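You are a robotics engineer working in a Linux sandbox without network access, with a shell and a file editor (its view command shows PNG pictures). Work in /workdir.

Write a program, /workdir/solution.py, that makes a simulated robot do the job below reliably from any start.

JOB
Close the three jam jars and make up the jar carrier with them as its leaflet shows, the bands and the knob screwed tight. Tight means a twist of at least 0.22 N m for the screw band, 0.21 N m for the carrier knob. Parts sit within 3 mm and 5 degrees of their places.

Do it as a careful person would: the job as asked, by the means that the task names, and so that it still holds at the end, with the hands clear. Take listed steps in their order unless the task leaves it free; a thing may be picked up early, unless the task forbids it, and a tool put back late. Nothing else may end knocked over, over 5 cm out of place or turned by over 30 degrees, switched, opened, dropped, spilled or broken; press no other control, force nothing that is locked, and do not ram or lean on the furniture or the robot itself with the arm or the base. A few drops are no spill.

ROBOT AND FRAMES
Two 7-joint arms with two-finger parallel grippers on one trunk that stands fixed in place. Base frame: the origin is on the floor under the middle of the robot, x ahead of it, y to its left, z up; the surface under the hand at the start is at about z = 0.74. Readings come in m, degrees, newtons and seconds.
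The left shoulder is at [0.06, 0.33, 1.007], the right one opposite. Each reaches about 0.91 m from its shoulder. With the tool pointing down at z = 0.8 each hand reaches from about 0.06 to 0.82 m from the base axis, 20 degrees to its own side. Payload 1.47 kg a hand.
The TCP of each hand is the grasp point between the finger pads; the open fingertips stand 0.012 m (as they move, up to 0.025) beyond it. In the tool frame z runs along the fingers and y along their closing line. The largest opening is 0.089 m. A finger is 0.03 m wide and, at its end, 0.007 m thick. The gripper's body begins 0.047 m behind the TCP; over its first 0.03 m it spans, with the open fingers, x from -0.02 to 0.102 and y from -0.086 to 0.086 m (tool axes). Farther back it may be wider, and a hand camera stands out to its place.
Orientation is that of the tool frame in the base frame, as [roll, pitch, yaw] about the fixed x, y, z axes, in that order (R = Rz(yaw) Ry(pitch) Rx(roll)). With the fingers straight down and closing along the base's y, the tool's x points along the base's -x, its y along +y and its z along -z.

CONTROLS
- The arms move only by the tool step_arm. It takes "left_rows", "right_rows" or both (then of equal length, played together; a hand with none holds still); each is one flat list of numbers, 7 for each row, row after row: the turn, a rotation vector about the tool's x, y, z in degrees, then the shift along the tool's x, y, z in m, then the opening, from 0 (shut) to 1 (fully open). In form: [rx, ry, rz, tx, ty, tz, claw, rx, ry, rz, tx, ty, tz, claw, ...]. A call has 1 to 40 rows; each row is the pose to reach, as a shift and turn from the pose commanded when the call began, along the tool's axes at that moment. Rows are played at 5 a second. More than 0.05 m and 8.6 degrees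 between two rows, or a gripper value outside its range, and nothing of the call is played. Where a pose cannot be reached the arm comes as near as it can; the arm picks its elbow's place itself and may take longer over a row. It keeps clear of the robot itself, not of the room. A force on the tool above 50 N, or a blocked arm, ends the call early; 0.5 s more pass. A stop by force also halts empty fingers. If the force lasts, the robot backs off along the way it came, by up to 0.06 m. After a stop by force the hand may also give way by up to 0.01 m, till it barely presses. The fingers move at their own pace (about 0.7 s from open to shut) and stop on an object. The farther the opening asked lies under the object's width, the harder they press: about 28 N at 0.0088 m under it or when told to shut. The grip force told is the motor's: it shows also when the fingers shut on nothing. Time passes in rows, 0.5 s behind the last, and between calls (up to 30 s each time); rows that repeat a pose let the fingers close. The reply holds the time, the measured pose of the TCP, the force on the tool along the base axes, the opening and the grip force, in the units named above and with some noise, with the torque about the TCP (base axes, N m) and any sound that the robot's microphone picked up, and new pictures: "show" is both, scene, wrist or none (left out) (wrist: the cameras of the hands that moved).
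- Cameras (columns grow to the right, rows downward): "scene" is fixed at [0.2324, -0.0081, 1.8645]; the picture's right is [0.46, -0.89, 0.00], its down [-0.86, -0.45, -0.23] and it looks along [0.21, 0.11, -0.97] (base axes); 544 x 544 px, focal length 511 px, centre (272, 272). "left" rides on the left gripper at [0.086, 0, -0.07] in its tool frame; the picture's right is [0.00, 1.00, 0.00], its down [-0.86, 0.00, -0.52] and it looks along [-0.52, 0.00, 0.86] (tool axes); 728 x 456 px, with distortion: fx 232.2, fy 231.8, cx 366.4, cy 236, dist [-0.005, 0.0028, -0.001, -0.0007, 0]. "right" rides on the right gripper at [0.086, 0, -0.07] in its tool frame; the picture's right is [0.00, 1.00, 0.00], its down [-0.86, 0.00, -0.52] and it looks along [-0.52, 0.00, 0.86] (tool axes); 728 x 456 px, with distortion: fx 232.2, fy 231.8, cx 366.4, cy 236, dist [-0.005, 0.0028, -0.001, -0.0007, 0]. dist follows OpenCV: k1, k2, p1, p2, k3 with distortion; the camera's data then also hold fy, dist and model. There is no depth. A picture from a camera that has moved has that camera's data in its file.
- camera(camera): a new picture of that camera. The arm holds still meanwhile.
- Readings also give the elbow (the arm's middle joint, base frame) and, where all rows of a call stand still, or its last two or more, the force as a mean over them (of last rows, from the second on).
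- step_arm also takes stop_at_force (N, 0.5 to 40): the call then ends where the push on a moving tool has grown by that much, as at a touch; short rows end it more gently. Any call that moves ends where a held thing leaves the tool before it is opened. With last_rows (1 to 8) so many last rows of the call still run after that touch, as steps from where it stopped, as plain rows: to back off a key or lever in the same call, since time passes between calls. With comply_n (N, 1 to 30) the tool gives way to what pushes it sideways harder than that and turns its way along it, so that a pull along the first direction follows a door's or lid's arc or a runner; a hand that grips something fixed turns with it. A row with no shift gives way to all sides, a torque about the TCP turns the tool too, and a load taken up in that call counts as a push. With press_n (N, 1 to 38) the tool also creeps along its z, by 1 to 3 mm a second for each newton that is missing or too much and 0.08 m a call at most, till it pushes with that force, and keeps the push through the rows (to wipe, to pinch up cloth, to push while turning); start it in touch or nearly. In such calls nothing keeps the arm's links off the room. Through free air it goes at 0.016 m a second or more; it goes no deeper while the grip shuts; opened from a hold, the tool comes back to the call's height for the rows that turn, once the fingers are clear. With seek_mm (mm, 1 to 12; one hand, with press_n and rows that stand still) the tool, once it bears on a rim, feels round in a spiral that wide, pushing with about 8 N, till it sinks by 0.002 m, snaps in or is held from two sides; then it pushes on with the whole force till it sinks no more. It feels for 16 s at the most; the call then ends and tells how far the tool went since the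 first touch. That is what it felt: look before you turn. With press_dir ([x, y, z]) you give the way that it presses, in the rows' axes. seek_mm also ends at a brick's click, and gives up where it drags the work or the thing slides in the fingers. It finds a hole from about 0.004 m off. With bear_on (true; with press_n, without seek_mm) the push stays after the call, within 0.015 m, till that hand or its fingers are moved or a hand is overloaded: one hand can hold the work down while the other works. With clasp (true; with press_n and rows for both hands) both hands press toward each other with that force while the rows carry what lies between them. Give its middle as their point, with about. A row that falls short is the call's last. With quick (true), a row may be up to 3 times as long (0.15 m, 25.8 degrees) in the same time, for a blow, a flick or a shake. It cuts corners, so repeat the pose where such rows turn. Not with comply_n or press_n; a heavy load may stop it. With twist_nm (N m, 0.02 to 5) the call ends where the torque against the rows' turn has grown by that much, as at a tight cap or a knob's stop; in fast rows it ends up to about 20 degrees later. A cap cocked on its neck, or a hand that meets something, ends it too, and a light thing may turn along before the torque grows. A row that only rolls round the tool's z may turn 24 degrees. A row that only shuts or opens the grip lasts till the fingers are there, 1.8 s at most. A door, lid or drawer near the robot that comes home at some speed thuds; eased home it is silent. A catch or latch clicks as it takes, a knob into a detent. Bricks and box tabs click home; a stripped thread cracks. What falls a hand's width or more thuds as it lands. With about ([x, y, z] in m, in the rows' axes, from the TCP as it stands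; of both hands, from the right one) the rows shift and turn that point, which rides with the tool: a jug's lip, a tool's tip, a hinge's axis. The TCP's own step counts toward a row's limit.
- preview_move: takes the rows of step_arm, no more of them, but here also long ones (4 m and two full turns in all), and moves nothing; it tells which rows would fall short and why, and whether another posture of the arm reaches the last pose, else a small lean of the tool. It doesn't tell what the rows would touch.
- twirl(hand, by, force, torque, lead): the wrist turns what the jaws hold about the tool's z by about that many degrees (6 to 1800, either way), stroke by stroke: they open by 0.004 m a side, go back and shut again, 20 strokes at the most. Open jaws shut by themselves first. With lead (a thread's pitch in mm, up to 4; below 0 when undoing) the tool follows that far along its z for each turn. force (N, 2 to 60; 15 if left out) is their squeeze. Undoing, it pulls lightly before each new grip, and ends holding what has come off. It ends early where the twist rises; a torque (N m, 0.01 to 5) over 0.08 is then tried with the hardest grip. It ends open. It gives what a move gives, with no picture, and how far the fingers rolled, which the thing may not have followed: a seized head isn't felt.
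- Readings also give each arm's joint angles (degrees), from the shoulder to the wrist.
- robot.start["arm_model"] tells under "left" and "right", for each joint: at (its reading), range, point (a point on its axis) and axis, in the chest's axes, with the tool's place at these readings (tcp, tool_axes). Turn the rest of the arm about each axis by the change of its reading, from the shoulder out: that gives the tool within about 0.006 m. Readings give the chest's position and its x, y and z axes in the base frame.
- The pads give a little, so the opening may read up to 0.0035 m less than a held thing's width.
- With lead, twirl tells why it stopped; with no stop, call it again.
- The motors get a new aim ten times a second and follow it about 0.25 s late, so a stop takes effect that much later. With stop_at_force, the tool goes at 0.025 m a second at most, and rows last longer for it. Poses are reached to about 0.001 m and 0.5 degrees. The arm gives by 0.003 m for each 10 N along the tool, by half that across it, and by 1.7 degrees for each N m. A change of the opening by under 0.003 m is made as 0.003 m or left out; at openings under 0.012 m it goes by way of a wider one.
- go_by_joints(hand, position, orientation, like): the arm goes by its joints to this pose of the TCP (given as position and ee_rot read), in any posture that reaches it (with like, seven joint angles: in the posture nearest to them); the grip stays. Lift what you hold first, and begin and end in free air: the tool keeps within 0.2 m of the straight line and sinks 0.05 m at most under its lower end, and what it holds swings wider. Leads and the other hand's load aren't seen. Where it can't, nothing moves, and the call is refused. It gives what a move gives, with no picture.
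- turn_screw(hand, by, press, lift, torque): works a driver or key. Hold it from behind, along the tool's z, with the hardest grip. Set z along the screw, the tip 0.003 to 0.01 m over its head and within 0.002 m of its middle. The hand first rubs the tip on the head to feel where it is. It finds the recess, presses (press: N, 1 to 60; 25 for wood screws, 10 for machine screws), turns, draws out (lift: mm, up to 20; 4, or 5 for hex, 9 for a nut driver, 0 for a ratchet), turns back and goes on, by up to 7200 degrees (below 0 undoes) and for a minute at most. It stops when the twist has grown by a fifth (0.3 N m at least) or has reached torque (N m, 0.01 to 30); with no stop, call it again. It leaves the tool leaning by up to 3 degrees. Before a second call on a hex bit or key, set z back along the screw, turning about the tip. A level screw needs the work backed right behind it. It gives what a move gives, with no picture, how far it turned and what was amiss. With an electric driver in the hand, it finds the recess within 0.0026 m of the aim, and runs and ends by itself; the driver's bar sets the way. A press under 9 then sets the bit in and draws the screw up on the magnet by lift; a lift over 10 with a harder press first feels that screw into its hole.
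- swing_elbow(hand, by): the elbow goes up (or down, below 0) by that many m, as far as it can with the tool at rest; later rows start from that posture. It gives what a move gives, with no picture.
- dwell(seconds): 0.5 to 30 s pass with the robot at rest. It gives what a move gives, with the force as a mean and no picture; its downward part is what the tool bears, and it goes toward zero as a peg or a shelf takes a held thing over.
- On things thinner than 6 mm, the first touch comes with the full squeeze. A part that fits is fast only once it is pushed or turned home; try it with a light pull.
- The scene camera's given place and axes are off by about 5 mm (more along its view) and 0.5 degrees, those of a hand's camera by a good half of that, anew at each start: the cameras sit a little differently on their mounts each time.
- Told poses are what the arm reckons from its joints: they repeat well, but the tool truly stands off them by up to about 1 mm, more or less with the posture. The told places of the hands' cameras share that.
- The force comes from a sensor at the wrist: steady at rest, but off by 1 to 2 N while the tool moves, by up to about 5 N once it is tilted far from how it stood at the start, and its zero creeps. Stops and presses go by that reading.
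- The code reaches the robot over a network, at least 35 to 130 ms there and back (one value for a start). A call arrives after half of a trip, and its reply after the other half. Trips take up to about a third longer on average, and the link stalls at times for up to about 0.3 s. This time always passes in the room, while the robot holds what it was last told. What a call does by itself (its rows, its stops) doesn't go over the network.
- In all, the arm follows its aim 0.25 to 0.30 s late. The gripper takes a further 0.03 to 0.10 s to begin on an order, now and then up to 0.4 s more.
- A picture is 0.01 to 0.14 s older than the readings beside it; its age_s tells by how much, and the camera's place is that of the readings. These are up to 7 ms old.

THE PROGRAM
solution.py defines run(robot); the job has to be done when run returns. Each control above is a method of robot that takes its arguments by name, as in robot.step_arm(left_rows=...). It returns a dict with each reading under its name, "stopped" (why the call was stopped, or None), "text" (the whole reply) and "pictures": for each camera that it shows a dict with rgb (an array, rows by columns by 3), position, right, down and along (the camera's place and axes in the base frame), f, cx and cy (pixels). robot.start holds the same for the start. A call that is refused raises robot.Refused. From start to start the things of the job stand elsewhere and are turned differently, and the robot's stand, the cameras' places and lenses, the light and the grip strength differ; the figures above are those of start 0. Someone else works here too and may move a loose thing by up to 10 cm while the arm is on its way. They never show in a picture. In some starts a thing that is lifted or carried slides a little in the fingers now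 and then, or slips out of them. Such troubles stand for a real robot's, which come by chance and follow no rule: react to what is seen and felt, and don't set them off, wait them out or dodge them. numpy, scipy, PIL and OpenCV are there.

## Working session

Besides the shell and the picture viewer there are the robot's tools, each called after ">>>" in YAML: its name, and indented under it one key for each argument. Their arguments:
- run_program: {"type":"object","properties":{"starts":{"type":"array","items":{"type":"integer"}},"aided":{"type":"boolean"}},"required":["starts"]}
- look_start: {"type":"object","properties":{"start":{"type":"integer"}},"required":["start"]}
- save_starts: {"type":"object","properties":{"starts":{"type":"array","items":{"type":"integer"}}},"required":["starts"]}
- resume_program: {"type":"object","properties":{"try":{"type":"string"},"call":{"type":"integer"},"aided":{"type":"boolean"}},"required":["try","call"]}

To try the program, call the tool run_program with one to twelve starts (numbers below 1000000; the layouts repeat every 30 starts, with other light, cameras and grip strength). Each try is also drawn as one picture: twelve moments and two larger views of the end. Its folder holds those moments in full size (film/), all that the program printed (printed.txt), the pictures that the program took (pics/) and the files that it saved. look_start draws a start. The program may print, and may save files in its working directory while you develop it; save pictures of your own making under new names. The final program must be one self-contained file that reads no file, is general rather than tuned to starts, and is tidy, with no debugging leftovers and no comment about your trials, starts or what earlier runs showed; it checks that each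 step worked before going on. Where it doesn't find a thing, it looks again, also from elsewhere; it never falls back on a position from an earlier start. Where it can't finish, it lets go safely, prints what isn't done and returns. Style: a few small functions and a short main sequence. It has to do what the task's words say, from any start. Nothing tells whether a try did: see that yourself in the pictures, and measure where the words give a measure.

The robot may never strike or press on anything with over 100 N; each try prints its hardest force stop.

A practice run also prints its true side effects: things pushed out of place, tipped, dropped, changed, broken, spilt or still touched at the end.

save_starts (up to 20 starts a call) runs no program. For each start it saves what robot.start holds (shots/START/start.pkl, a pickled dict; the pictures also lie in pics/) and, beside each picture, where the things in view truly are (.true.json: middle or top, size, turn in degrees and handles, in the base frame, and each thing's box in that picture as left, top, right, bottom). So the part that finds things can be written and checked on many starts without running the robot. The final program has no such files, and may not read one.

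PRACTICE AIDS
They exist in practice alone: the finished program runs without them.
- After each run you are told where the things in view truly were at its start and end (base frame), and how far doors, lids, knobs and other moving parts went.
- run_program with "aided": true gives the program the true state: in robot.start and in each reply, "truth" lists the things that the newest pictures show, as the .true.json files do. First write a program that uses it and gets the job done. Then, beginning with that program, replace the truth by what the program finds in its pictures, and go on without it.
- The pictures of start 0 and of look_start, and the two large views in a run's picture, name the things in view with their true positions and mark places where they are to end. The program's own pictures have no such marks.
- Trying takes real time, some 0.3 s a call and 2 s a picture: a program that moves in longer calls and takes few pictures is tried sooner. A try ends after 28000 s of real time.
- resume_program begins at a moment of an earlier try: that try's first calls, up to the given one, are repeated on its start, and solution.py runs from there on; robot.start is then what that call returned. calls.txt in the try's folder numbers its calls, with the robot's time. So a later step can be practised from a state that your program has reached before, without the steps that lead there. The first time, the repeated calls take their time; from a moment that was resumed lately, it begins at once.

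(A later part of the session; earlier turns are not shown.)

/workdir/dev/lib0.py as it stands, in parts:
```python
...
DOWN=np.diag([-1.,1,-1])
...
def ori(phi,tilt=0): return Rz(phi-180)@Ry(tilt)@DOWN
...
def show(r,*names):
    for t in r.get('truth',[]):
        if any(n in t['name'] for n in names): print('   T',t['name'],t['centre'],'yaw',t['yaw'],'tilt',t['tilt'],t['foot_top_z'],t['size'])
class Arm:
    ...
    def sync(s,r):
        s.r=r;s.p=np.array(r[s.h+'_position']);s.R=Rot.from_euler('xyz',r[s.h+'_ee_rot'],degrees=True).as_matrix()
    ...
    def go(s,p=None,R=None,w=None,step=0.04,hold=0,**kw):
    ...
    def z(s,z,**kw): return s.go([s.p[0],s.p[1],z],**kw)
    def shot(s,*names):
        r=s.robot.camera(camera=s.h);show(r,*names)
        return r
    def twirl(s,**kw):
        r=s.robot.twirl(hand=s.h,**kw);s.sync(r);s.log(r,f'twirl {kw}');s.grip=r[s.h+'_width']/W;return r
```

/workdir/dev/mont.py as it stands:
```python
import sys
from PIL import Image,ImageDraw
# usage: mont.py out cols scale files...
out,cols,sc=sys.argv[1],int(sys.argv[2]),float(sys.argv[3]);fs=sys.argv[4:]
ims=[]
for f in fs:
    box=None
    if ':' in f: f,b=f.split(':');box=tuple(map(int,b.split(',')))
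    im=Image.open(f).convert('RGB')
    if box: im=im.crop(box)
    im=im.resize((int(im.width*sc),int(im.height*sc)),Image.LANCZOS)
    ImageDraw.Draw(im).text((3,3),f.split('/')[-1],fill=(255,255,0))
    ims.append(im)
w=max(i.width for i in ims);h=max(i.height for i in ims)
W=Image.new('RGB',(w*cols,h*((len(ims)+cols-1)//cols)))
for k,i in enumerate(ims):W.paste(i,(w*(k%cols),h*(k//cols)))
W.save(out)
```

```bash
cd /workdir; cut -c1-190 runs/007_start0/printed.txt | grep -v "w 0.0663" | head -75; P=runs/007_start0/pics; B=240,150,490,410; python3 dev/mont.py t2.png 5 1.55 $(ls $P/*_right.png | tail -n 16 | head -n 10| sed "s/$/:$B/")
```

```text
154.3 r go [0.5468 0.0451 0.95  ] -> [0.5476, 0.0459, 0.9494] [-179.8, 0.0, -59.8] F [0.1, 0.2, 0.5] T [-0.03, 0.01, 0.0] w 0.0887 0.1 q7 84.9  
156.4 r go [0.335 0.083 0.95 ] -> [0.3347, 0.0837, 0.9493] [179.8, -0.1, 0.2] F [0.1, 0.4, -0.1] T [-0.05, 0.0, 0.0] w 0.0705 0.0 q7 53.8  
157.8 r go [0.335 0.083 0.95 ] -> [0.3352, 0.084, 0.9494] [179.8, 0.0, -30.2] F [0.2, 0.1, 0.1] T [-0.01, 0.02, 0.01] w 0.0709 0.0 q7 83.8  
159.8 r go [0.335  0.083  0.7645] -> [0.3356, 0.0837, 0.7633] [179.8, 0.0, -30.0] F [-0.1, 0.3, 0.2] T [-0.04, -0.01, 0.0] w 0.0709 0.2 q7 72.2  
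161.8 r go [0.335  0.083  0.7645] -> [0.3356, 0.0839, 0.7638] [179.9, 0.0, -30.0] F [0.1, 1.3, 1.4] T [-0.02, -0.03, 0.01] w 0.0481 27.5 q7 72.1  
    T glass disc lid [0.336, 0.083, 0.746] 23.0 0 [0.74, 0.752]
163.5 r go [0.335 0.083 0.94 ] -> [0.335, 0.0834, 0.9392] [179.7, 0.0, -30.0] F [0.2, 0.1, -0.3] T [-0.01, 0.04, 0.0] w 0.0481 28.1 q7 82.9  
165.2 r go [0.532 0.036 0.94 ] -> [0.5321, 0.0368, 0.9399] [-179.7, 0.2, -59.9] F [-0.6, 0.0, -0.4] T [0.02, -0.1, 0.01] w 0.0481 27.9 q7 85.7  
166.6 r go [0.532 0.036 0.866] -> [0.5322, 0.0366, 0.8661] [-179.9, 0.1, -60.0] F [0.1, 0.3, -0.2] T [-0.04, 0.02, 0.0] w 0.0481 28.4 q7 83.0  
    T glass-top jar [0.532, 0.036, 0.79] 69.0 0 [0.748, 0.832]
    T glass disc lid [0.532, 0.036, 0.848] -7.0 0 [0.842, 0.854]
168.4 r go [0.532 0.036 0.84 ] -> [0.5325, 0.0372, 0.85] [-179.9, 0.1, -60.0] F [0.3, 0.0, 0.8] T [-0.05, 0.03, 0.02] w 0.0481 27.9 q7 82.6 stopped in row 1 (right hand): the force on the to
    T glass-top jar [0.533, 0.036, 0.79] 69.0 0 [0.748, 0.832]
    T sealing ring [0.533, 0.037, 0.824] -149.0 0 [0.822, 0.826]
    T glass disc lid [0.532, 0.037, 0.832] -7.0 0 [0.826, 0.838]
170.2 r go [0.5325 0.0372 0.85  ] -> [0.5328, 0.0365, 0.8499] [-179.9, 0.1, -60.0] F [0.0, 0.5, -0.1] T [-0.07, -0.01, 0.01] w 0.0652 0.1 q7 82.5  
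    T glass-top jar [0.533, 0.036, 0.79] 69.0 0 [0.748, 0.832]
    T sealing ring [0.533, 0.037, 0.824] -149.0 0 [0.822, 0.826]
    T glass disc lid [0.532, 0.037, 0.832] -7.0 0 [0.826, 0.838]
171.5 r go [0.5325 0.0372 0.95  ] -> [0.5321, 0.0367, 0.9498] [-179.9, 0.1, -60.0] F [0.0, 0.4, -0.6] T [-0.05, 0.01, 0.01] w 0.0652 0.1 q7 86.0  
173.4 r go [0.339 0.17  0.95 ] -> [0.3386, 0.1705, 0.9493] [179.8, -0.1, -30.0] F [0.0, 0.4, -0.6] T [-0.04, 0.0, 0.01] w 0.0752 0.1 q7 83.0  
175.4 r go [0.339 0.17  0.775] -> [0.3391, 0.1693, 0.7745] [179.9, -0.1, -30.0] F [-0.1, 0.3, 0.1] T [-0.05, -0.02, 0.01] w 0.0752 0.0 q7 77.4  
177.2 r go [0.339 0.17  0.775] -> [0.3391, 0.1693, 0.7746] [179.9, -0.1, -30.0] F [-0.2, 0.3, 0.3] T [-0.05, -0.02, 0.01] w 0.0564 27.9 q7 77.4  
    T screw band [0.339, 0.169, 0.754] -157.0 0 [0.74, 0.767]
178.9 r go [0.339 0.17  0.96 ] -> [0.3385, 0.1694, 0.9595] [179.8, -0.1, -30.1] F [0.0, 0.2, -0.4] T [-0.01, 0.01, 0.0] w 0.0564 28.1 q7 83.0  
180.7 r go [0.532 0.036 0.96 ] -> [0.5316, 0.036, 0.9596] [179.8, -0.1, -59.9] F [-0.5, 0.5, -0.1] T [-0.06, -0.07, 0.01] w 0.0564 27.6 q7 85.8  
182.0 r go [0.532 0.036 0.885] -> [0.5319, 0.036, 0.8845] [179.8, -0.1, -59.9] F [0.2, 0.4, 0.1] T [-0.05, 0.03, 0.0] w 0.0564 27.6 q7 84.2  
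    T glass-top jar [0.533, 0.036, 0.79] 69.0 0 [0.748, 0.832]
    T screw band [0.532, 0.035, 0.863] 173.0 0 [0.85, 0.877]
184.3 r go [0.532 0.036 0.84 ] -> [0.5322, 0.0353, 0.8545] [179.8, -0.1, -59.9] F [0.0, 1.2, 0.9] T [-0.02, 0.01, 0.02] w 0.056 27.6 q7 83.3 stopped in row 2 (right hand): the force on the t
    T glass-top jar [0.532, 0.035, 0.79] 69.0 0 [0.748, 0.832]
    T sealing ring [0.532, 0.034, 0.824] -149.0 0 [0.822, 0.826]
    T glass disc lid [0.532, 0.034, 0.832] -7.0 0 [0.826, 0.838]
    T screw band [0.532, 0.035, 0.834] 174.0 0 [0.82, 0.847]
186.6 r go [0.5322 0.0353 0.8545] -> [0.5321, 0.0355, 0.8547] [-179.9, 0.1, -10.1] F [0.1, -0.1, 0.0] T [-0.18, -0.07, -0.01] w 0.056 28.2 q7 37.7  
    T glass-top jar [0.532, 0.036, 0.79] 116.0 1 [0.748, 0.833]
    T screw band [0.532, 0.035, 0.834] -136.0 1 [0.82, 0.848]
190.2 r go [0.5322 0.0353 0.8545] -> [0.5321, 0.0356, 0.8548] [-179.9, 0.0, -10.2] F [-0.1, 0.3, 0.4] T [-0.06, -0.02, 0.0] w 0.056 27.4 q7 37.7  
193.4 r go [0.5322 0.0353 0.8545] -> [0.5325, 0.0359, 0.8536] [-179.8, 0.3, -110.1] F [0.0, 0.0, 6.1] T [-0.13, 0.14, 0.04] w 0.056 27.8 q7 130.6  
    T glass-top jar [0.532, 0.036, 0.79] 110.0 0 [0.748, 0.832]
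    T glass disc lid [0.533, 0.035, 0.832] 34.0 0 [0.826, 0.838]
    T screw band [0.532, 0.036, 0.832] 124.0 0 [0.819, 0.846]
199.9 r go [0.5325 0.0359 0.8536] -> [0.5319, 0.0358, 0.8502] [179.7, 0.3, -10.1] F [-0.2, 0.0, 0.6] T [-0.03, -0.02, 0.01] w 0.0568 28.5 q7 38.4  
203.3 r go [0.5325 0.0359 0.8536] -> [0.5324, 0.0369, 0.849] [179.9, 0.0, -109.8] F [-0.6, 0.7, 5.6] T [0.03, 0.23, 0.03] w 0.0568 27.6 q7 131.1  
    T glass-top jar [0.532, 0.036, 0.79] 105.0 0 [0.748, 0.832]
    T glass disc lid [0.532, 0.036, 0.832] 29.0 0 [0.826, 0.838]
    T screw band [0.532, 0.036, 0.831] 24.0 0 [0.818, 0.845]
205.2 r go [0.5324 0.0369 0.849 ] -> [0.5324, 0.0368, 0.8491] [179.9, 0.0, -109.9] F [0.2, 0.2, 0.2] T [-0.02, 0.03, 0.0] w 0.0659 0.0 q7 131.1  
208.5 r go [0.5324 0.0369 0.849 ] -> [0.5324, 0.0356, 0.8454] [179.6, 0.1, -10.2] F [0.1, 0.0, -0.1] T [0.0, 0.01, 0.0] w 0.0659 0.1 q7 39.4  
210.1 r go [0.5324 0.0369 0.849 ] -> [0.532, 0.0359, 0.8452] [179.6, 0.1, -10.2] F [-0.1, 0.0, 0.5] T [0.02, 0.0, 0.01] w 0.056 28.2 q7 39.4  
213.2 r go [0.5324 0.0369 0.849 ] -> [0.5322, 0.0361, 0.8443] [179.9, 0.1, -110.0] F [-0.4, 0.6, 6.0] T [0.15, 0.23, 0.02] w 0.056 27.6 q7 131.7  
    T glass-top jar [0.532, 0.036, 0.79] 101.0 0 [0.748, 0.832]
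    T glass disc lid [0.532, 0.035, 0.832] 25.0 0 [0.826, 0.838]
    T screw band [0.532, 0.036, 0.83] -76.0 0 [0.817, 0.844]
219.8 r go [0.5322 0.0361 0.8443] -> [0.532, 0.0358, 0.8406] [179.6, -0.3, -10.1] F [0.3, 0.0, 0.3] T [-0.02, 0.02, 0.01] w 0.0568 27.7 q7 41.1  
223.0 r go [0.5322 0.0361 0.8443] -> [0.5324, 0.0363, 0.8397] [179.9, -0.4, -110.1] F [-0.6, -0.6, 6.5] T [0.08, 0.21, 0.03] w 0.0568 28.2 q7 133.3  
    T glass-top jar [0.532, 0.036, 0.79] 97.0 0 [0.748, 0.832]
    T glass disc lid [0.532, 0.035, 0.832] 21.0 0 [0.826, 0.838]
    T screw band [0.532, 0.036, 0.829] -176.0 0 [0.816, 0.843]
224.9 r go [0.5324 0.0363 0.8397] -> [0.5324, 0.0361, 0.8397] [179.8, -0.3, -110.1] F [0.1, 0.2, -0.3] T [-0.03, 0.01, 0.01] w 0.0659 0.1 q7 133.3  
228.1 r go [0.5324 0.0363 0.8397] -> [0.532, 0.0357, 0.8357] [-180.0, -0.3, -10.3] F [0.3, 0.5, -0.2] T [-0.07, 0.05, 0.0] w 0.0659 0.1 q7 42.2  
229.4 r go [0.5324 0.0363 0.8397] -> [0.532, 0.0357, 0.8357] [-180.0, -0.3, -10.2] F [0.3, 0.2, 0.0] T [-0.03, 0.0, 0.01] w 0.0564 27.8 q7 42.1  
232.6 r go [0.5324 0.0363 0.8397] -> [0.533, 0.0365, 0.8347] [-179.9, -0.1, -110.0] F [-0.4, -0.6, 5.5] T [-0.16, 0.13, 0.04] w 0.0564 28.2 q7 134.3  
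    T glass-top jar [0.533, 0.036, 0.79] 90.0 0 [0.748, 0.832]
    T glass disc lid [0.533, 0.036, 0.832] 14.0 0 [0.826, 0.838]
    T screw band [0.533, 0.036, 0.828] 84.0 0 [0.815, 0.842]
239.1 r go [0.533  0.0365 0.8347] -> [0.5321, 0.0356, 0.8309] [-179.9, -0.4, -10.2] F [0.1, -0.5, 0.4] T [-0.04, -0.04, 0.01] w 0.0568 27.8 q7 43.2  
242.2 r go [0.533  0.0365 0.8347] -> [0.5323, 0.0362, 0.8302] [-179.8, -0.1, -110.0] F [0.2, 0.0, 5.6] T [-0.16, 0.14, 0.06] w 0.0568 28.3 q7 135.2  
    T glass-top jar [0.532, 0.035, 0.79] 60.0 0 [0.748, 0.832]
    T glass disc lid [0.532, 0.035, 0.832] -16.0 0 [0.826, 0.838]
    T screw band [0.532, 0.035, 0.827] -15.0 0 [0.814, 0.841]
248.9 r go [0.5323 0.0362 0.8302] -> [0.5325, 0.036, 0.8263] [-179.9, 0.1, -10.1] F [0.6, 0.9, 0.4] T [-0.06, 0.02, 0.02] w 0.0564 28.3 q7 43.8  
252.1 r go [0.5323 0.0362 0.8302] -> [0.5326, 0.0364, 0.8264] [-179.9, 0.3, -109.9] F [-0.4, 0.8, 6.2] T [-0.06, -0.07, 0.05] w 0.0564 27.9 q7 135.7  
    T glass-top jar [0.532, 0.037, 0.79] -39.0 0 [0.748, 0.832]
    T glass disc lid [0.532, 0.037, 0.832] -115.0 0 [0.826, 0.838]
```

View /workdir/t2.png

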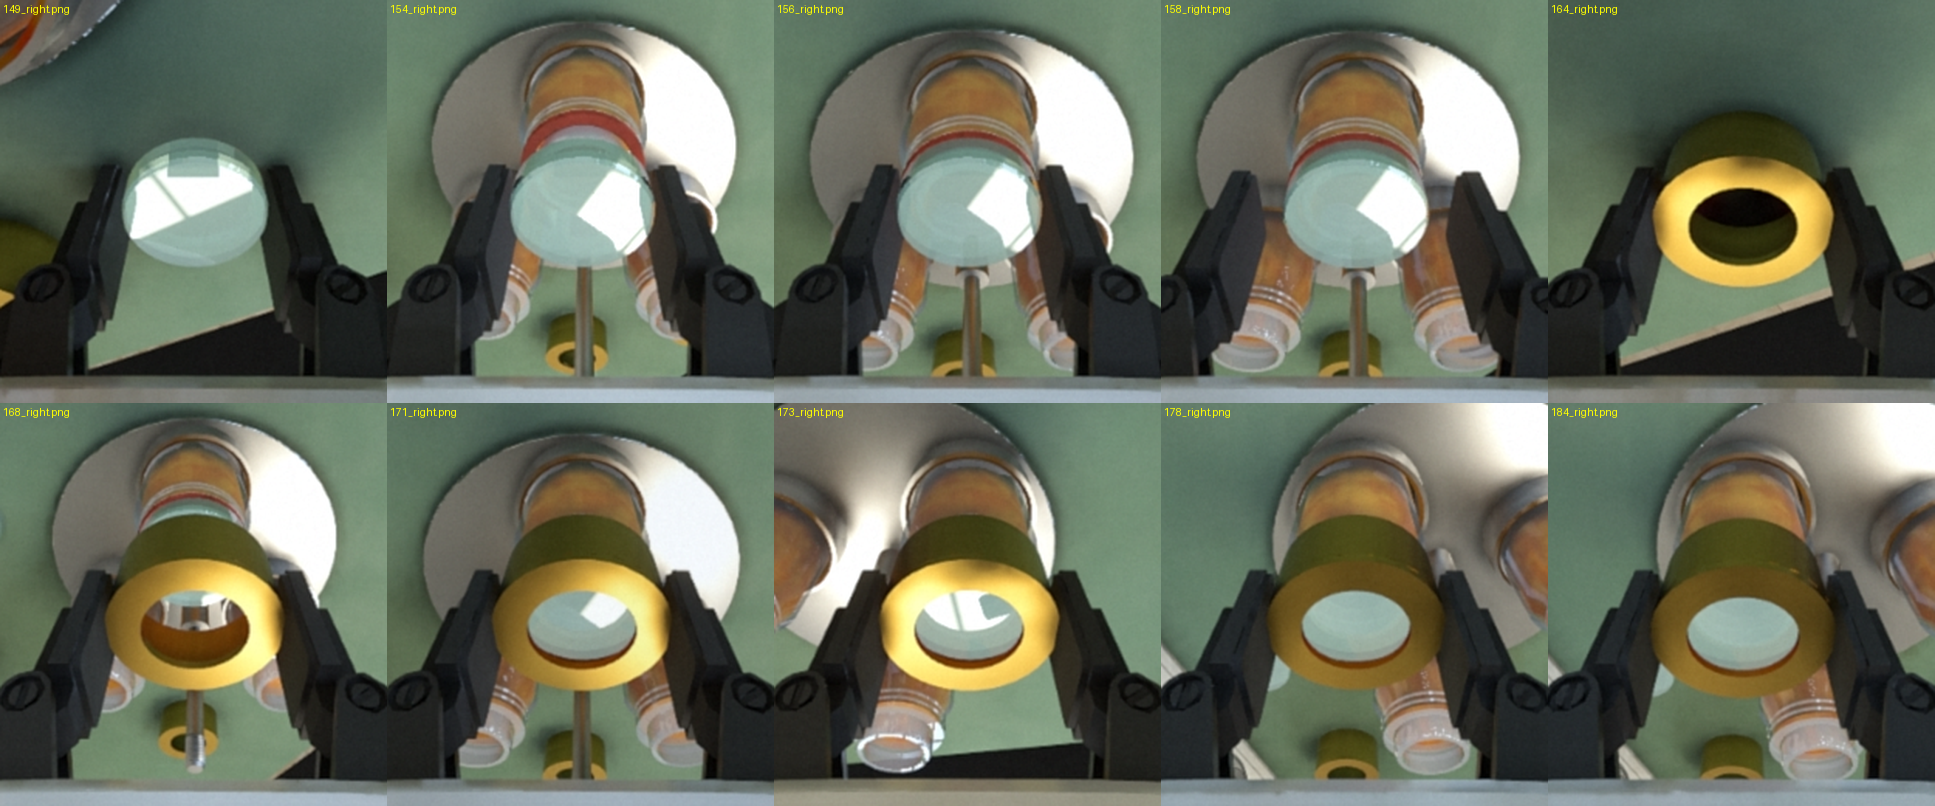

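```bash
cd /workdir; tail -n 2 runs/007_start0/calls.txt; cat dev/lib0.py > solution.py; cat >> solution.py <<'E'
def run(robot):
    L=Arm(robot,'left');R=Arm(robot,'right')
    def near(r,*ns):
        for t in r['truth']:
            if any(n in t['name'] for n in ns) and np.hypot(*(np.array(t['centre'][:2])-R.p[:2]))<0.04 or 'carrier' in ns and t['name']=='jar carrier': print('    T',t['name'],t['centre'],t['yaw'],t['tilt'],t['foot_top_z'])
    J=[0.532,0.0365]
    R.go(w=0.066,hold=3);R.z(0.87);R.sync(R.r)
    for f in (15,25,38):
        R.go([*J,0.842],ori(-20),hold=2);R.sync(R.r);R.go([*J,0.842],ori(-20),hold=1)
        R.go(w=0.0,hold=3)
        R.go(press_n=f,hold=8)
        near(R.shot(),'band','top jar')
        for a in (-30,-40,-50,-70,-100):
            R.go(R=ori(a),press_n=f,twist_nm=0.4);near(R.shot(),'band','top jar','carrier')
        R.go(w=0.066,hold=3);R.z(0.87);R.sync(R.r)
    R.z(0.96)
    R.go([0.711,-0.265,0.9],ori(-60),w=0.05)
    R.z(0.80,hold=2);R.go(w=0,hold=4);near(R.shot(),'sleeve')
    R.z(0.9);R.go([0.5,0.0,0.98]);R.go([0.5,0.09,0.96],hold=3);near(R.shot(),'sleeve','carrier')
    R.z(0.93,stop_at_force=3);near(R.shot(),'sleeve','carrier')
    R.z(0.865,stop_at_force=5);near(R.shot(),'sleeve','carrier')
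    R.go(w=0.035,hold=3);near(R.shot(),'sleeve','carrier');R.z(0.95);near(R.shot(),'sleeve','carrier')
    R.go([0.315,-0.12,0.95],ori(0),w=0.055)
    R.z(0.778,hold=2);R.go(w=0,hold=4);near(R.shot(),'knob')
    R.z(0.95);R.go([0.5,0.09,0.95],ori(100));R.z(0.935,hold=2);near(R.shot(),'knob','carrier')
    R.z(0.90,stop_at_force=4);near(R.shot(),'knob','carrier')
    for k in range(5):
        R.twirl(by=720,force=25,torque=0.1,lead=1.25);near(R.shot(),'knob','carrier','sleeve')
E
```

```text
182 261.8 s step_arm
183 261.8 s camera
```

>>> resume_program:
  try: "runs/007_start0"
  call: 183
  aided: true

```text
start 0: the program ran to its end; ended at 549 s after 90 calls; force stops 0; side effects: none; picture: runs/008_start0/film.png
truly, at the start (base frame, m): jar carrier middle [0.5, 0.09, 0.813], turned -90.0 degrees; glass-top jar middle [0.508, 0.4, 0.782], turned -78.0 degrees; sealing ring middle [0.486, -0.15, 0.756], turned -74.0 degrees; glass disc lid middle [0.65, 0.142, 0.746], turned 21.0 degrees; glass-top jar middle [0.523, 0.245, 0.782], turned 69.0 degrees; sealing ring middle [0.508, -0.229, 0.756], turned -74.0 degrees; glass disc lid middle [0.335, 0.083, 0.746], turned 23.0 degrees; glass-top jar middle [0.352, 0.518, 0.782], turned 145.0 degrees; sealing ring middle [0.53, -0.308, 0.756], turned -74.0 degrees; glass disc lid middle [0.68, -0.134, 0.746], turned 153.0 degrees; wooden sleeve middle [0.711, -0.265, 0.77], turned 14.0 degrees; screw band middle [0.63, 0.279, 0.753], turned -92.0 degrees; screw band middle [0.339, 0.17, 0.753], turned -157.0 degrees; screw band middle [0.405, 0.266, 0.753], turned -57.0 degrees; carrier knob middle [0.315, -0.12, 0.755], turned -16.0 degrees; ribbed drying board middle [0.508, -0.229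, 0.747], turned -74.0 degrees
truly, at the end (base frame, m): jar carrier middle [0.5, 0.09, 0.813], turned -90.0 degrees; glass-top jar middle [0.531, 0.144, 0.79], turned -78.0 degrees; sealing ring middle [0.484, -0.151, 0.756], turned -76.0 degrees; glass disc lid middle [0.65, 0.142, 0.746], turned 21.0 degrees; glass-top jar middle [0.533, 0.037, 0.79], turned 1.0 degrees; sealing ring middle [0.533, 0.037, 0.824], turned 143.0 degrees; glass disc lid middle [0.532, 0.037, 0.832], turned -76.0 degrees; glass-top jar middle [0.439, 0.09, 0.79], turned 145.0 degrees; sealing ring middle [0.529, -0.308, 0.756], turned -74.0 degrees; glass disc lid middle [0.68, -0.134, 0.746], turned 153.0 degrees; wooden sleeve middle [0.501, 0.09, 0.845], turned 14.0 degrees; screw band middle [0.63, 0.279, 0.753], turned -92.0 degrees; screw band middle [0.533, 0.037, 0.827], turned -78.0 degrees; screw band middle [0.405, 0.266, 0.753], turned -57.0 degrees; carrier knob middle [0.5, 0.09, 0.89], turned -164.0 degrees; jar carrier leaflet middle [0.807, 0.134, 0.873], turned -93.0 degrees
as far along as the tool got stopped in row 1 (right hand): the force on the tool changed by as much as was asked; the commanded pose now lies on the row's line, as far along as the tool got
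    T jar carrier [0.5, 0.09, 0.813] -90.0 0 [0.74, 0.887]
    T carrier knob [0.5, 0.092, 0.902] 84.0 0 [0.887, 0.917]
398.5 r twirl {'by': 720, 'force': 25, 'torque': 0.1, 'lead': 1.25} -> [0.5007, 0.0905, 0.9214] [-179.9, 0.2, -79.9] F [0.4, 0.7, 0.0] T [-0.1, 0.06, 0.01] w 0.046 0.0 q7 118.3  fingers rolled: 720.0 | strokes: 5
    T jar carrier [0.5, 0.09, 0.813] -90.0 0 [0.74, 0.887]
    T wooden sleeve [0.5, 0.09, 0.845] 14.0 0 [0.815, 0.875]
    T carrier knob [0.5, 0.09, 0.896] 84.0 0 [0.881, 0.911]
449.4 r twirl {'by': 720, 'force': 25, 'torque': 0.1, 'lead': 1.25} -> [0.5008, 0.0903, 0.92] [-179.1, 0.3, -79.6] F [0.3, 0.6, -0.3] T [-0.07, 0.04, 0.0] w 0.046 0.1 q7 121.1  fingers rolled: 720.0 | strokes: 5
    T jar carrier [0.5, 0.09, 0.813] -90.0 0 [0.74, 0.887]
    T wooden sleeve [0.501, 0.09, 0.845] 14.0 0 [0.815, 0.875]
    T carrier knob [0.5, 0.09, 0.893] 85.0 0 [0.878, 0.908]
502.0 r twirl {'by': 720, 'force': 25, 'torque': 0.1, 'lead': 1.25} -> [0.5012, 0.09, 0.9191] [-178.7, 0.0, -79.9] F [0.0, 0.6, 0.3] T [-0.09, 0.0, 0.0] w 0.046 0.0 q7 122.6  fingers rolled: 720.0 | strokes: 5
    T jar carrier [0.5, 0.09, 0.813] -90.0 0 [0.74, 0.887]
    T wooden sleeve [0.501, 0.09, 0.845] 14.0 0 [0.815, 0.875]
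    T carrier knob [0.5, 0.09, 0.891] 85.0 0 [0.876, 0.906]
536.7 r twirl {'by': 720, 'force': 25, 'torque': 0.1, 'lead': 1.25} -> [0.5, 0.0904, 0.9182] [179.5, -1.7, 33.0] F [0.1, 0.1, 0.1] T [-0.02, 0.01, 0.0] w 0.046 0.0 q7 15.9 the twist at the wrist rose to the torque asked for fingers rolled: 223.0 | strokes: 4 | stopped: the twist at the wrist rose to the torque asked for
    T jar carrier [0.5, 0.09, 0.813] -90.0 0 [0.74, 0.887]
    T wooden sleeve [0.501, 0.09, 0.845] 14.0 0 [0.815, 0.875]
    T carrier knob [0.5, 0.09, 0.89] -163.0 0 [0.875, 0.905]
549.0 r twirl {'by': 720, 'force': 25, 'torque': 0.1, 'lead': 1.25} -> [0.4999, 0.0903, 0.9183] [179.6, -1.7, 31.8] F [0.0, 0.8, 0.2] T [-0.12, 0.0, 0.0] w 0.046 0.1 q7 17.0 the twist at the wrist rose to the torque asked for fingers rolled: 0.0 | strokes: 2 | stopped: the twist at the wrist rose to the torque asked for
    T jar carrier [0.5, 0.09, 0.813] -90.0 0 [0.74, 0.887]
    T wooden sleeve [0.501, 0.09, 0.845] 14.0 0 [0.815, 0.875]
    T carrier knob [0.5, 0.09, 0.89] -164.0 0 [0.875, 0.905]
```

```bash
cd /workdir; cut -c1-175 runs/008_start0/printed.txt | grep -v "w 0.066\|jar carrier" | sed 's/glass-top//; s/screw//' | awk '/^    T/{printf "%s", $0; next} {printf "\n%s", $0}' | sed 's/go \[[^]]*\] ->//' | head -48
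```

```text
270.8 r  [0.5319, 0.037, 0.8414] [-179.9, -0.4, -20.0] F [0.2, 0.5, 0.4] T [-0.05, 0.01, 0.0] w 0.0564 27.7 q7 54.6  
273.2 r  [0.532, 0.0373, 0.8414] [180.0, -0.6, -20.0] F [-7.4, -5.0, 16.4] T [-0.31, 0.15, -0.03] w 0.0564 27.3 q7 54.8      T  jar [0.532, 0.037, 0.79] -139.0 0 [0.748, 0.832]    T  band [0.532, 0.037, 0.827] 145.0 0 [0.814, 0.841]
274.3 r  [0.532, 0.0375, 0.8407] [-179.9, 0.4, -29.7] F [-3.9, -3.2, 13.7] T [-0.28, 0.25, 0.14] w 0.0564 27.7 q7 63.0      T  jar [0.532, 0.037, 0.79] -146.0 0 [0.748, 0.832]    T  band [0.532, 0.037, 0.827] 136.0 0 [0.814, 0.841]
275.4 r  [0.5324, 0.0377, 0.8405] [-179.9, -0.1, -40.1] F [-4.7, -2.6, 14.7] T [-0.27, 0.26, 0.11] w 0.056 27.0 q7 73.0      T  jar [0.532, 0.037, 0.79] -155.0 0 [0.748, 0.832]    T  band [0.532, 0.037, 0.827] 127.0 0 [0.814, 0.841]
276.5 r  [0.5321, 0.0378, 0.8405] [179.9, 0.0, -49.8] F [-5.5, -3.4, 14.3] T [-0.16, 0.08, 0.16] w 0.056 26.9 q7 82.0      T  jar [0.532, 0.038, 0.79] -164.0 0 [0.748, 0.832]    T  band [0.532, 0.038, 0.827] 117.0 0 [0.814, 0.841]
277.7 r  [0.5323, 0.038, 0.8405] [179.9, 0.2, -69.7] F [-6.3, -3.2, 14.6] T [-0.16, 0.06, 0.19] w 0.056 27.3 q7 100.3      T  jar [0.532, 0.038, 0.79] 176.0 0 [0.748, 0.832]    T  band [0.532, 0.038, 0.828] 97.0 0 [0.814, 0.841]
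279.2 r  [0.5321, 0.0378, 0.8403] [-179.8, 0.1, -100.1] F [-5.5, -3.2, 14.8] T [-0.05, 0.33, 0.12] w 0.056 27.3 q7 128.5      T  jar [0.532, 0.037, 0.79] 146.0 0 [0.748, 0.832]    T  band [0.532, 0.038, 0.827] 67.0 0 [0.814, 0.841]
288.2 r  [0.5322, 0.0365, 0.8425] [-180.0, 0.2, -19.9] F [0.0, 0.4, 0.2] T [-0.08, 0.02, 0.02] w 0.0568 27.2 q7 54.4  
290.6 r  [0.5349, 0.0364, 0.826] [-179.7, 0.0, -19.9] F [-2.8, -4.8, 15.5] T [-0.15, 0.16, 0.09] w 0.0568 26.9 q7 54.1      T  jar [0.532, 0.037, 0.79] 145.0 0 [0.748, 0.832]    T  band [0.532, 0.037, 0.827] 67.0 0 [0.814, 0.841]
291.6 r  [0.5351, 0.0364, 0.8235] [-180.0, -0.2, -30.0] F [-6.3, -7.3, 21.2] T [-0.09, 0.22, 0.13] w 0.0568 27.3 q7 63.6      T  jar [0.532, 0.038, 0.79] 136.0 0 [0.748, 0.832]    T  band [0.532, 0.038, 0.827] 58.0 0 [0.814, 0.841]
292.7 r  [0.5346, 0.0355, 0.8235] [-180.0, -0.1, -39.5] F [-8.5, -10.0, 25.2] T [-0.22, 0.21, 0.32] w 0.0568 27.1 q7 72.2      T  jar [0.532, 0.038, 0.79] 127.0 0 [0.748, 0.832]    T  band [0.532, 0.038, 0.827] 48.0 0 [0.814, 0.841]
293.7 r  [0.5344, 0.0352, 0.8235] [-180.0, -0.1, -50.2] F [-8.0, -9.1, 24.8] T [-0.21, 0.22, 0.21] w 0.0568 27.1 q7 82.0      T  jar [0.532, 0.038, 0.79] 116.0 0 [0.748, 0.832]    T  band [0.532, 0.038, 0.827] 37.0 0 [0.814, 0.841]
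295.0 r  [0.5335, 0.0348, 0.8236] [179.8, 0.0, -70.0] F [-10.2, -11.1, 26.0] T [-0.2, 0.2, 0.29] w 0.0568 27.7 q7 100.0      T  jar [0.532, 0.038, 0.79] 97.0 0 [0.748, 0.832]    T  band [0.532, 0.038, 0.828] 18.0 0 [0.814, 0.841]
296.4 r  [0.532, 0.0349, 0.8237] [179.8, 0.2, -99.6] F [-13.7, -12.0, 27.1] T [-0.16, 0.26, 0.38] w 0.0568 27.6 q7 127.1      T  jar [0.532, 0.038, 0.79] 67.0 0 [0.748, 0.832]    T  band [0.532, 0.038, 0.828] -12.0 0 [0.814, 0.841]
298.9 r  [0.532, 0.0348, 0.8237] [179.8, 0.2, -99.6] F [0.3, 0.4, 0.2] T [-0.05, 0.05, 0.01] w 0.0655 0.0 q7 127.2  
299.9 r  [0.5319, 0.0362, 0.8543] [179.6, 0.0, -100.4] F [0.2, 0.6, -0.3] T [-0.08, 0.04, 0.01] w 0.0655 0.1 q7 128.8  
303.1 r  [0.5321, 0.0375, 0.8426] [-180.0, -0.1, -19.9] F [0.1, 0.3, -0.2] T [-0.04, 0.0, 0.01] w 0.0655 0.0 q7 54.8  
304.1 r  [0.5318, 0.036, 0.8427] [-180.0, -0.1, -20.0] F [0.2, 0.3, 0.2] T [-0.04, 0.04, 0.02] w 0.0655 0.1 q7 54.7  
305.9 r  [0.5319, 0.0361, 0.843] [-180.0, -0.1, -20.0] F [0.2, 0.2, 0.4] T [-0.04, 0.03, 0.02] w 0.0564 27.4 q7 54.7  
308.2 r  [0.5354, 0.0364, 0.8245] [-179.9, -0.5, -20.2] F [-12.4, -11.1, 38.0] T [-0.56, 0.52, -0.08] w 0.0557 25.9 q7 54.8      T  jar [0.533, 0.037, 0.79] 70.0 0 [0.748, 0.832]    T  band [0.533, 0.037, 0.827] -9.0 0 [0.814, 0.841]
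309.6 r  [0.5366, 0.0357, 0.8241] [179.9, 0.2, -28.3] F [-2.5, -1.5, 2.0] T [-0.08, 0.09, 0.08] w 0.0564 27.9 q7 61.8 stopped in row 2 (right hand)    T  jar [0.532, 0.038, 0.79] 66.0 0 [0.748, 0.832]    T  band [0.532, 0.038, 0.828] -13.0 0 [0.814, 0.841]
310.7 r  [0.5362, 0.0344, 0.824] [-180.0, 0.2, -39.3] F [-13.5, -11.5, 24.5] T [-0.34, 0.52, 0.3] w 0.0564 26.9 q7 71.7      T  jar [0.532, 0.038, 0.79] 55.0 0 [0.748, 0.832]    T  band [0.532, 0.038, 0.827] -24.0 0 [0.814, 0.841]
311.8 r  [0.5362, 0.0343, 0.8239] [179.8, 0.1, -49.9] F [-19.2, -15.7, 36.7] T [-0.47, 0.72, 0.41] w 0.056 27.8 q7 81.5      T  jar [0.532, 0.038, 0.79] 45.0 0 [0.748, 0.832]    T  band [0.532, 0.038, 0.827] -34.0 0 [0.814, 0.841]
313.5 r  [0.5347, 0.0326, 0.8128] [179.4, -0.1, -70.1] F [-17.9, -16.2, 29.1] T [-0.23, 0.89, 0.4] w 0.0572 27.5 q7 99.8      T  jar [0.532, 0.038, 0.79] 33.0 0 [0.748, 0.832]    T  band [0.532, 0.038, 0.827] -46.0 0 [0.814, 0.841]
314.9 r  [0.5332, 0.0368, 0.8028] [-179.9, 0.7, -100.2] F [-19.7, -10.7, 29.5] T [-0.15, 0.73, 0.17] w 0.0568 28.0 q7 126.9      T  jar [0.533, 0.038, 0.79] 1.0 0 [0.748, 0.832]    T  band [0.533, 0.038, 0.827] -78.0 0 [0.814, 0.841]
322.7 r  [0.7113, -0.2639, 0.8996] [179.8, 0.3, -59.9] F [-0.1, 0.6, -0.2] T [-0.08, -0.01, 0.01] w 0.0503 0.1 q7 58.2  
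325.1 r  [0.7108, -0.265, 0.7994] [179.8, 0.3, -59.9] F [0.1, 0.3, 0.0] T [-0.04, 0.02, 0.01] w 0.0503 0.1 q7 55.9  
327.1 r  [0.7108, -0.265, 0.7993] [179.8, 0.3, -59.9] F [0.2, 0.5, 0.1] T [-0.05, 0.03, 0.0] w 0.0213 28.2 q7 55.9      T wooden sleeve [0.711, -0.265, 0.77] 14.0 0 [0.74, 0.8]
328.3 r  [0.7102, -0.265, 0.8985] [179.7, 0.4, -59.9] F [0.2, 0.7, -0.5] T [-0.08, 0.03, 0.01] w 0.0213 27.7 q7 57.7  
330.7 r  [0.5002, -0.0003, 0.9806] [179.9, 0.3, -60.0] F [0.3, -0.1, -0.4] T [0.01, 0.04, 0.0] w 0.0213 28.0 q7 93.5  
332.5 r  [0.4999, 0.0907, 0.9607] [179.8, 0.0, -60.0] F [0.0, 0.7, 0.1] T [-0.08, -0.01, 0.01] w 0.0213 28.2 q7 99.9      T wooden sleeve [0.5, 0.09, 0.932] 14.0 0 [0.902, 0.962]
334.4 r  [0.5004, 0.0904, 0.93] [179.8, 0.0, -60.0] F [0.3, 0.6, -0.4] T [-0.08, 0.04, 0.02] w 0.0213 27.7 q7 99.7      T wooden sleeve [0.5, 0.09, 0.901] 14.0 0 [0.871, 0.931]
337.8 r  [0.5009, 0.0904, 0.874] [179.8, 0.0, -60.0] F [0.0, 0.3, 0.8] T [-0.08, 0.0, 0.0] w 0.0213 27.9 q7 98.3 stopped in row 2 (right hand): the fo    T wooden sleeve [0.501, 0.09, 0.845] 14.0 0 [0.815, 0.875]
339.4 r  [0.4999, 0.0901, 0.8741] [179.8, 0.0, -60.0] F [0.3, 0.7, 0.2] T [-0.09, 0.04, 0.0] w 0.0355 0.0 q7 98.4      T wooden sleeve [0.501, 0.09, 0.845] 14.0 0 [0.815, 0.875]
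340.5 r  [0.5001, 0.0898, 0.9494] [179.8, -0.1, -60.0] F [0.8, 0.4, -0.9] T [-0.05, 0.12, -0.01] w 0.0355 0.0 q7 99.4      T wooden sleeve [0.501, 0.09, 0.845] 14.0 0 [0.815, 0.875]
343.6 r  [0.315, -0.1197, 0.9502] [-179.8, 0.0, 0.0] F [0.2, 0.2, 0.1] T [-0.02, 0.04, 0.0] w 0.0557 0.1 q7 46.1  
346.4 r  [0.3136, -0.1194, 0.7771] [-179.9, 0.0, 0.0] F [0.3, 0.3, 0.0] T [-0.03, 0.03, 0.01] w 0.0557 0.1 q7 40.8  
348.4 r  [0.3143, -0.1198, 0.7779] [-179.8, 0.0, 0.0] F [-0.4, 0.0, 3.0] T [-0.03, 0.03, 0.01] w 0.0308 28.2 q7 40.7      T carrier knob [0.316, -0.12, 0.755] -16.0 0 [0.74, 0.77]
350.1 r  [0.314, -0.1211, 0.9495] [-179.9, 0.0, -0.1] F [0.4, 0.9, -0.3] T [-0.11, 0.05, 0.0] w 0.0308 28.0 q7 45.8  
353.4 r  [0.4989, 0.09, 0.9495] [179.8, -0.5, 99.9] F [0.0, 0.3, -0.3] T [-0.05, 0.03, 0.0] w 0.0308 28.0 q7 -61.2  
354.6 r  [0.4987, 0.0893, 0.9346] [179.9, -0.3, 99.9] F [0.1, 0.4, 0.0] T [-0.05, 0.01, 0.0] w 0.0308 28.2 q7 -61.3      T carrier knob [0.498, 0.092, 0.911] 84.0 0 [0.896, 0.927]
356.1 r  [0.5007, 0.0881, 0.9219] [179.9, -0.3, 99.8] F [1.4, -1.5, -0.6] T [-0.1, -0.07, 0.01] w 0.0308 27.4 q7 -61.4 stopped in row 1 (right hand): the    T carrier knob [0.5, 0.092, 0.902] 84.0 0 [0.887, 0.917]
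398.5 r twirl {'by': 720, 'force': 25, 'torque': 0.1, 'lead': 1.25} -> [0.5007, 0.0905, 0.9214] [-179.9, 0.2, -79.9] F [0.4, 0.7, 0.0] T [-0.1, 0.06, 0.01] w 0.046 0.0 q7 118.    T wooden sleeve [0.5, 0.09, 0.845] 14.0 0 [0.815, 0.875]    T carrier knob [0.5, 0.09, 0.896] 84.0 0 [0.881, 0.911]
449.4 r twirl {'by': 720, 'force': 25, 'torque': 0.1, 'lead': 1.25} -> [0.5008, 0.0903, 0.92] [-179.1, 0.3, -79.6] F [0.3, 0.6, -0.3] T [-0.07, 0.04, 0.0] w 0.046 0.1 q7 121.1    T wooden sleeve [0.501, 0.09, 0.845] 14.0 0 [0.815, 0.875]    T carrier knob [0.5, 0.09, 0.893] 85.0 0 [0.878, 0.908]
502.0 r twirl {'by': 720, 'force': 25, 'torque': 0.1, 'lead': 1.25} -> [0.5012, 0.09, 0.9191] [-178.7, 0.0, -79.9] F [0.0, 0.6, 0.3] T [-0.09, 0.0, 0.0] w 0.046 0.0 q7 122.6      T wooden sleeve [0.501, 0.09, 0.845] 14.0 0 [0.815, 0.875]    T carrier knob [0.5, 0.09, 0.891] 85.0 0 [0.876, 0.906]
536.7 r twirl {'by': 720, 'force': 25, 'torque': 0.1, 'lead': 1.25} -> [0.5, 0.0904, 0.9182] [179.5, -1.7, 33.0] F [0.1, 0.1, 0.1] T [-0.02, 0.01, 0.0] w 0.046 0.0 q7 15.9 the    T wooden sleeve [0.501, 0.09, 0.845] 14.0 0 [0.815, 0.875]    T carrier knob [0.5, 0.09, 0.89] -163.0 0 [0.875, 0.905]
549.0 r twirl {'by': 720, 'force': 25, 'torque': 0.1, 'lead': 1.25} -> [0.4999, 0.0903, 0.9183] [179.6, -1.7, 31.8] F [0.0, 0.8, 0.2] T [-0.12, 0.0, 0.0] w 0.046 0.1 q7 17.0 t    T wooden sleeve [0.501, 0.09, 0.845] 14.0 0 [0.815, 0.875]    T carrier knob [0.5, 0.09, 0.89] -164.0 0 [0.875, 0.905]
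```

View /workdir/runs/008_start0/film.png

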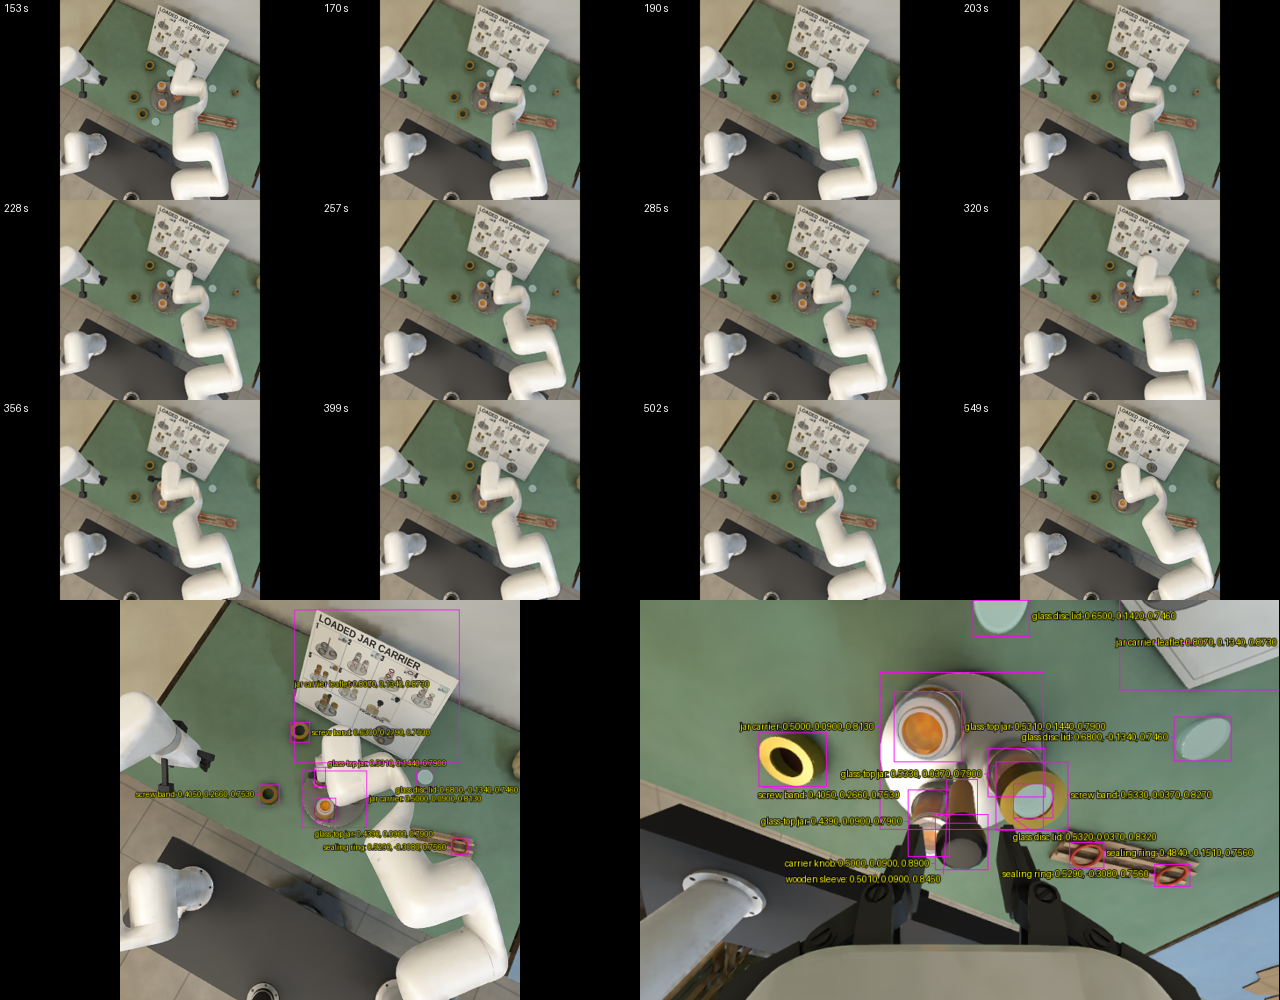

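```bash
cd /workdir; cat dev/lib0.py > solution.py; cat >> solution.py <<'E'
def run(robot):
    L=Arm(robot,'left');R=Arm(robot,'right')
    L.go([0.35,0.42,1.05],DOWN)
    R.go([0.5,-0.1,1.05],ori(150));R.go(R=ori(80));R.go([0.62,-0.05,1.03],ori(20))
    r=robot.camera(camera='scene');print([t for t in r['truth'] if 'leaflet' in t['name']])
    r=R.shot();print([t for t in r['truth'] if 'leaflet' in t['name']])
    R.go([0.707,-0.032,0.93],ori(100),w=0.04,hold=2)
    show(R.shot(),'jar carrier')
    R.z(0.87,hold=2);R.go(w=0,hold=4);R.shot('jar carrier')
    R.z(0.885,step=0.005,hold=5);R.shot('jar carrier')
    R.go([0.64,-0.032,0.885],ori(60),step=0.01,hold=3);R.shot('jar carrier')
    R.z(0.86,stop_at_force=5);R.go(w=0.04,hold=3);R.z(0.95);R.shot('jar carrier')
E
```

```text
(no output)
```

>>> run_program:
  starts: [4]
  aided: true

```text
start 4: the program ran to its end; ended at 27 s after 19 calls; force stops 0; side effects: none; picture: runs/009_start4/film.png
truly, at the start (base frame, m): jar carrier middle [0.707, -0.032, 0.813], turned -81.0 degrees; glass-top jar middle [0.543, 0.067, 0.782], turned 96.0 degrees; sealing ring middle [0.564, -0.211, 0.756], turned -85.0 degrees; glass disc lid middle [0.46, -0.277, 0.746], turned 91.0 degrees; glass-top jar middle [0.449, 0.211, 0.782], turned -50.0 degrees; sealing ring middle [0.571, -0.293, 0.756], turned -85.0 degrees; glass disc lid middle [0.866, -0.315, 0.746], turned -104.0 degrees; glass-top jar middle [0.454, 0.43, 0.782], turned 73.0 degrees; sealing ring middle [0.579, -0.374, 0.756], turned -85.0 degrees; glass disc lid middle [0.434, -0.049, 0.746], turned -10.0 degrees; wooden sleeve middle [0.658, -0.422, 0.77], turned -30.0 degrees; screw band middle [0.451, 0.111, 0.753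], turned 136.0 degrees; screw band middle [0.656, 0.239, 0.753], turned 38.0 degrees; screw band middle [0.627, 0.456, 0.753], turned 43.0 degrees; carrier knob middle [0.51, -0.054, 0.755], turned 124.0 degrees; ribbed drying board middle [0.571, -0.293, 0.747], turned -85.0 degrees
truly, at the end (base frame, m): jar carrier middle [0.707, -0.032, 0.813], turned -81.0 degrees; glass-top jar middle [0.543, 0.067, 0.782], turned 96.0 degrees; sealing ring middle [0.564, -0.211, 0.756], turned -85.0 degrees; glass disc lid middle [0.46, -0.277, 0.746], turned 91.0 degrees; glass-top jar middle [0.449, 0.211, 0.782], turned -50.0 degrees; sealing ring middle [0.571, -0.293, 0.756], turned -85.0 degrees; glass disc lid middle [0.866, -0.315, 0.746], turned -104.0 degrees; glass-top jar middle [0.454, 0.43, 0.782], turned 73.0 degrees; sealing ring middle [0.579, -0.374, 0.756], turned -85.0 degrees; glass disc lid middle [0.434, -0.049, 0.746], turned -10.0 degrees; wooden sleeve middle [0.658, -0.422, 0.77], turned -30.0 degrees; screw band middle [0.451, 0.111, 0.753], turned 136.0 degrees; screw band middle [0.656, 0.239, 0.753], turned 38.0 degrees; screw band middle [0.627, 0.456, 0.753], turned 43.0 degrees; carrier knob middle [0.51, -0.054, 0.755], turned 124.0 degrees; jar carrier leaflet middle [0.939, -0.01, 0.873], turned -90.0 degrees
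r leaflet', 'centre': [0.939, -0.01, 0.873], 'size': [0.42, 0.193, 0.265], 'yaw': -90.0, 'tilt': 0, 'foot_top_z': [0.74, 1.005]}]
12.4 r go [ 0.707 -0.032  0.93 ] -> [0.6467, -0.0444, 0.998] [-180.0, -0.3, 45.6] F [0.5, 0.1, 0.0] T [-0.03, 0.07, 0.0] w 0.0403 0.0 q7 3.6  right hand out of reach, approached as far as the arm can: row 4 (row 4: joint 1 at its end (1 is at the shoulder); short by 0.006 m and 4.0 degrees)
   T jar carrier [0.707, -0.032, 0.813] yaw -81.0 tilt 0 [0.74, 0.887] [0.2, 0.2, 0.147]
   T jar carrier leaflet [0.939, -0.01, 0.873] yaw -90.0 tilt 0 [0.74, 1.005] [0.42, 0.193, 0.265]
14.8 r go [ 0.707 -0.032  0.87 ] -> [0.6479, -0.0441, 0.9378] [-180.0, -0.4, 45.6] F [-0.1, 0.1, 0.1] T [-0.01, 0.0, 0.01] w 0.0403 0.0 q7 7.1  
16.9 r go [ 0.707 -0.032  0.87 ] -> [0.6479, -0.0442, 0.9379] [-180.0, -0.4, 45.6] F [0.1, 0.1, 0.0] T [-0.01, 0.01, 0.01] w 0.0 19.3 q7 7.1  
   T jar carrier [0.707, -0.032, 0.813] yaw -81.0 tilt 0 [0.74, 0.887] [0.2, 0.2, 0.147]
   T jar carrier leaflet [0.939, -0.01, 0.873] yaw -90.0 tilt 0 [0.74, 1.005] [0.42, 0.193, 0.265]
19.5 r go [ 0.707 -0.032  0.885] -> [0.6479, -0.0447, 0.9528] [-180.0, -0.4, 45.6] F [0.0, 0.0, -0.1] T [0.0, 0.01, 0.0] w 0.0 19.3 q7 6.3  
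   T jar carrier [0.707, -0.032, 0.813] yaw -81.0 tilt 0 [0.74, 0.887] [0.2, 0.2, 0.147]
   T jar carrier leaflet [0.939, -0.01, 0.873] yaw -90.0 tilt 0 [0.74, 1.005] [0.42, 0.193, 0.265]
22.4 r go [ 0.64  -0.032  0.885] -> [0.609, 0.0096, 0.9533] [-180.0, -0.1, 5.6] F [0.1, -0.1, -0.1] T [0.01, 0.01, 0.01] w 0.0 19.1 q7 52.7  
   T jar carrier [0.707, -0.032, 0.813] yaw -81.0 tilt 0 [0.74, 0.887] [0.2, 0.2, 0.147]
   T jar carrier leaflet [0.939, -0.01, 0.873] yaw -90.0 tilt 0 [0.74, 1.005] [0.42, 0.193, 0.265]
24.2 r go [ 0.64  -0.032  0.86 ] -> [0.6088, 0.0101, 0.9278] [179.9, -0.1, 5.6] F [0.1, -0.1, 0.1] T [0.0, 0.01, 0.0] w 0.0 19.0 q7 53.9  
26.1 r go [ 0.64  -0.032  0.86 ] -> [0.6088, 0.0102, 0.9279] [-180.0, -0.1, 5.6] F [0.2, 0.0, 0.1] T [-0.01, 0.02, 0.0] w 0.04 0.0 q7 53.9  
27.1 r go [ 0.64  -0.032  0.95 ] -> [0.6085, 0.01, 0.9681] [-180.0, -0.1, 5.6] F [0.0, 0.1, 0.0] T [-0.02, 0.01, 0.0] w 0.04 0.0 q7 52.4  right hand out of reach, approached as far as the arm can: row 2 (row 2: joint 1 at its end (1 is at the shoulder); short by 0.02 m and 0.0 degrees)
   T jar carrier [0.707, -0.032, 0.813] yaw -81.0 tilt 0 [0.74, 0.887] [0.2, 0.2, 0.147]
   T jar carrier leaflet [0.939, -0.01, 0.873] yaw -90.0 tilt 0 [0.74, 1.005] [0.42, 0.193, 0.265]
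```

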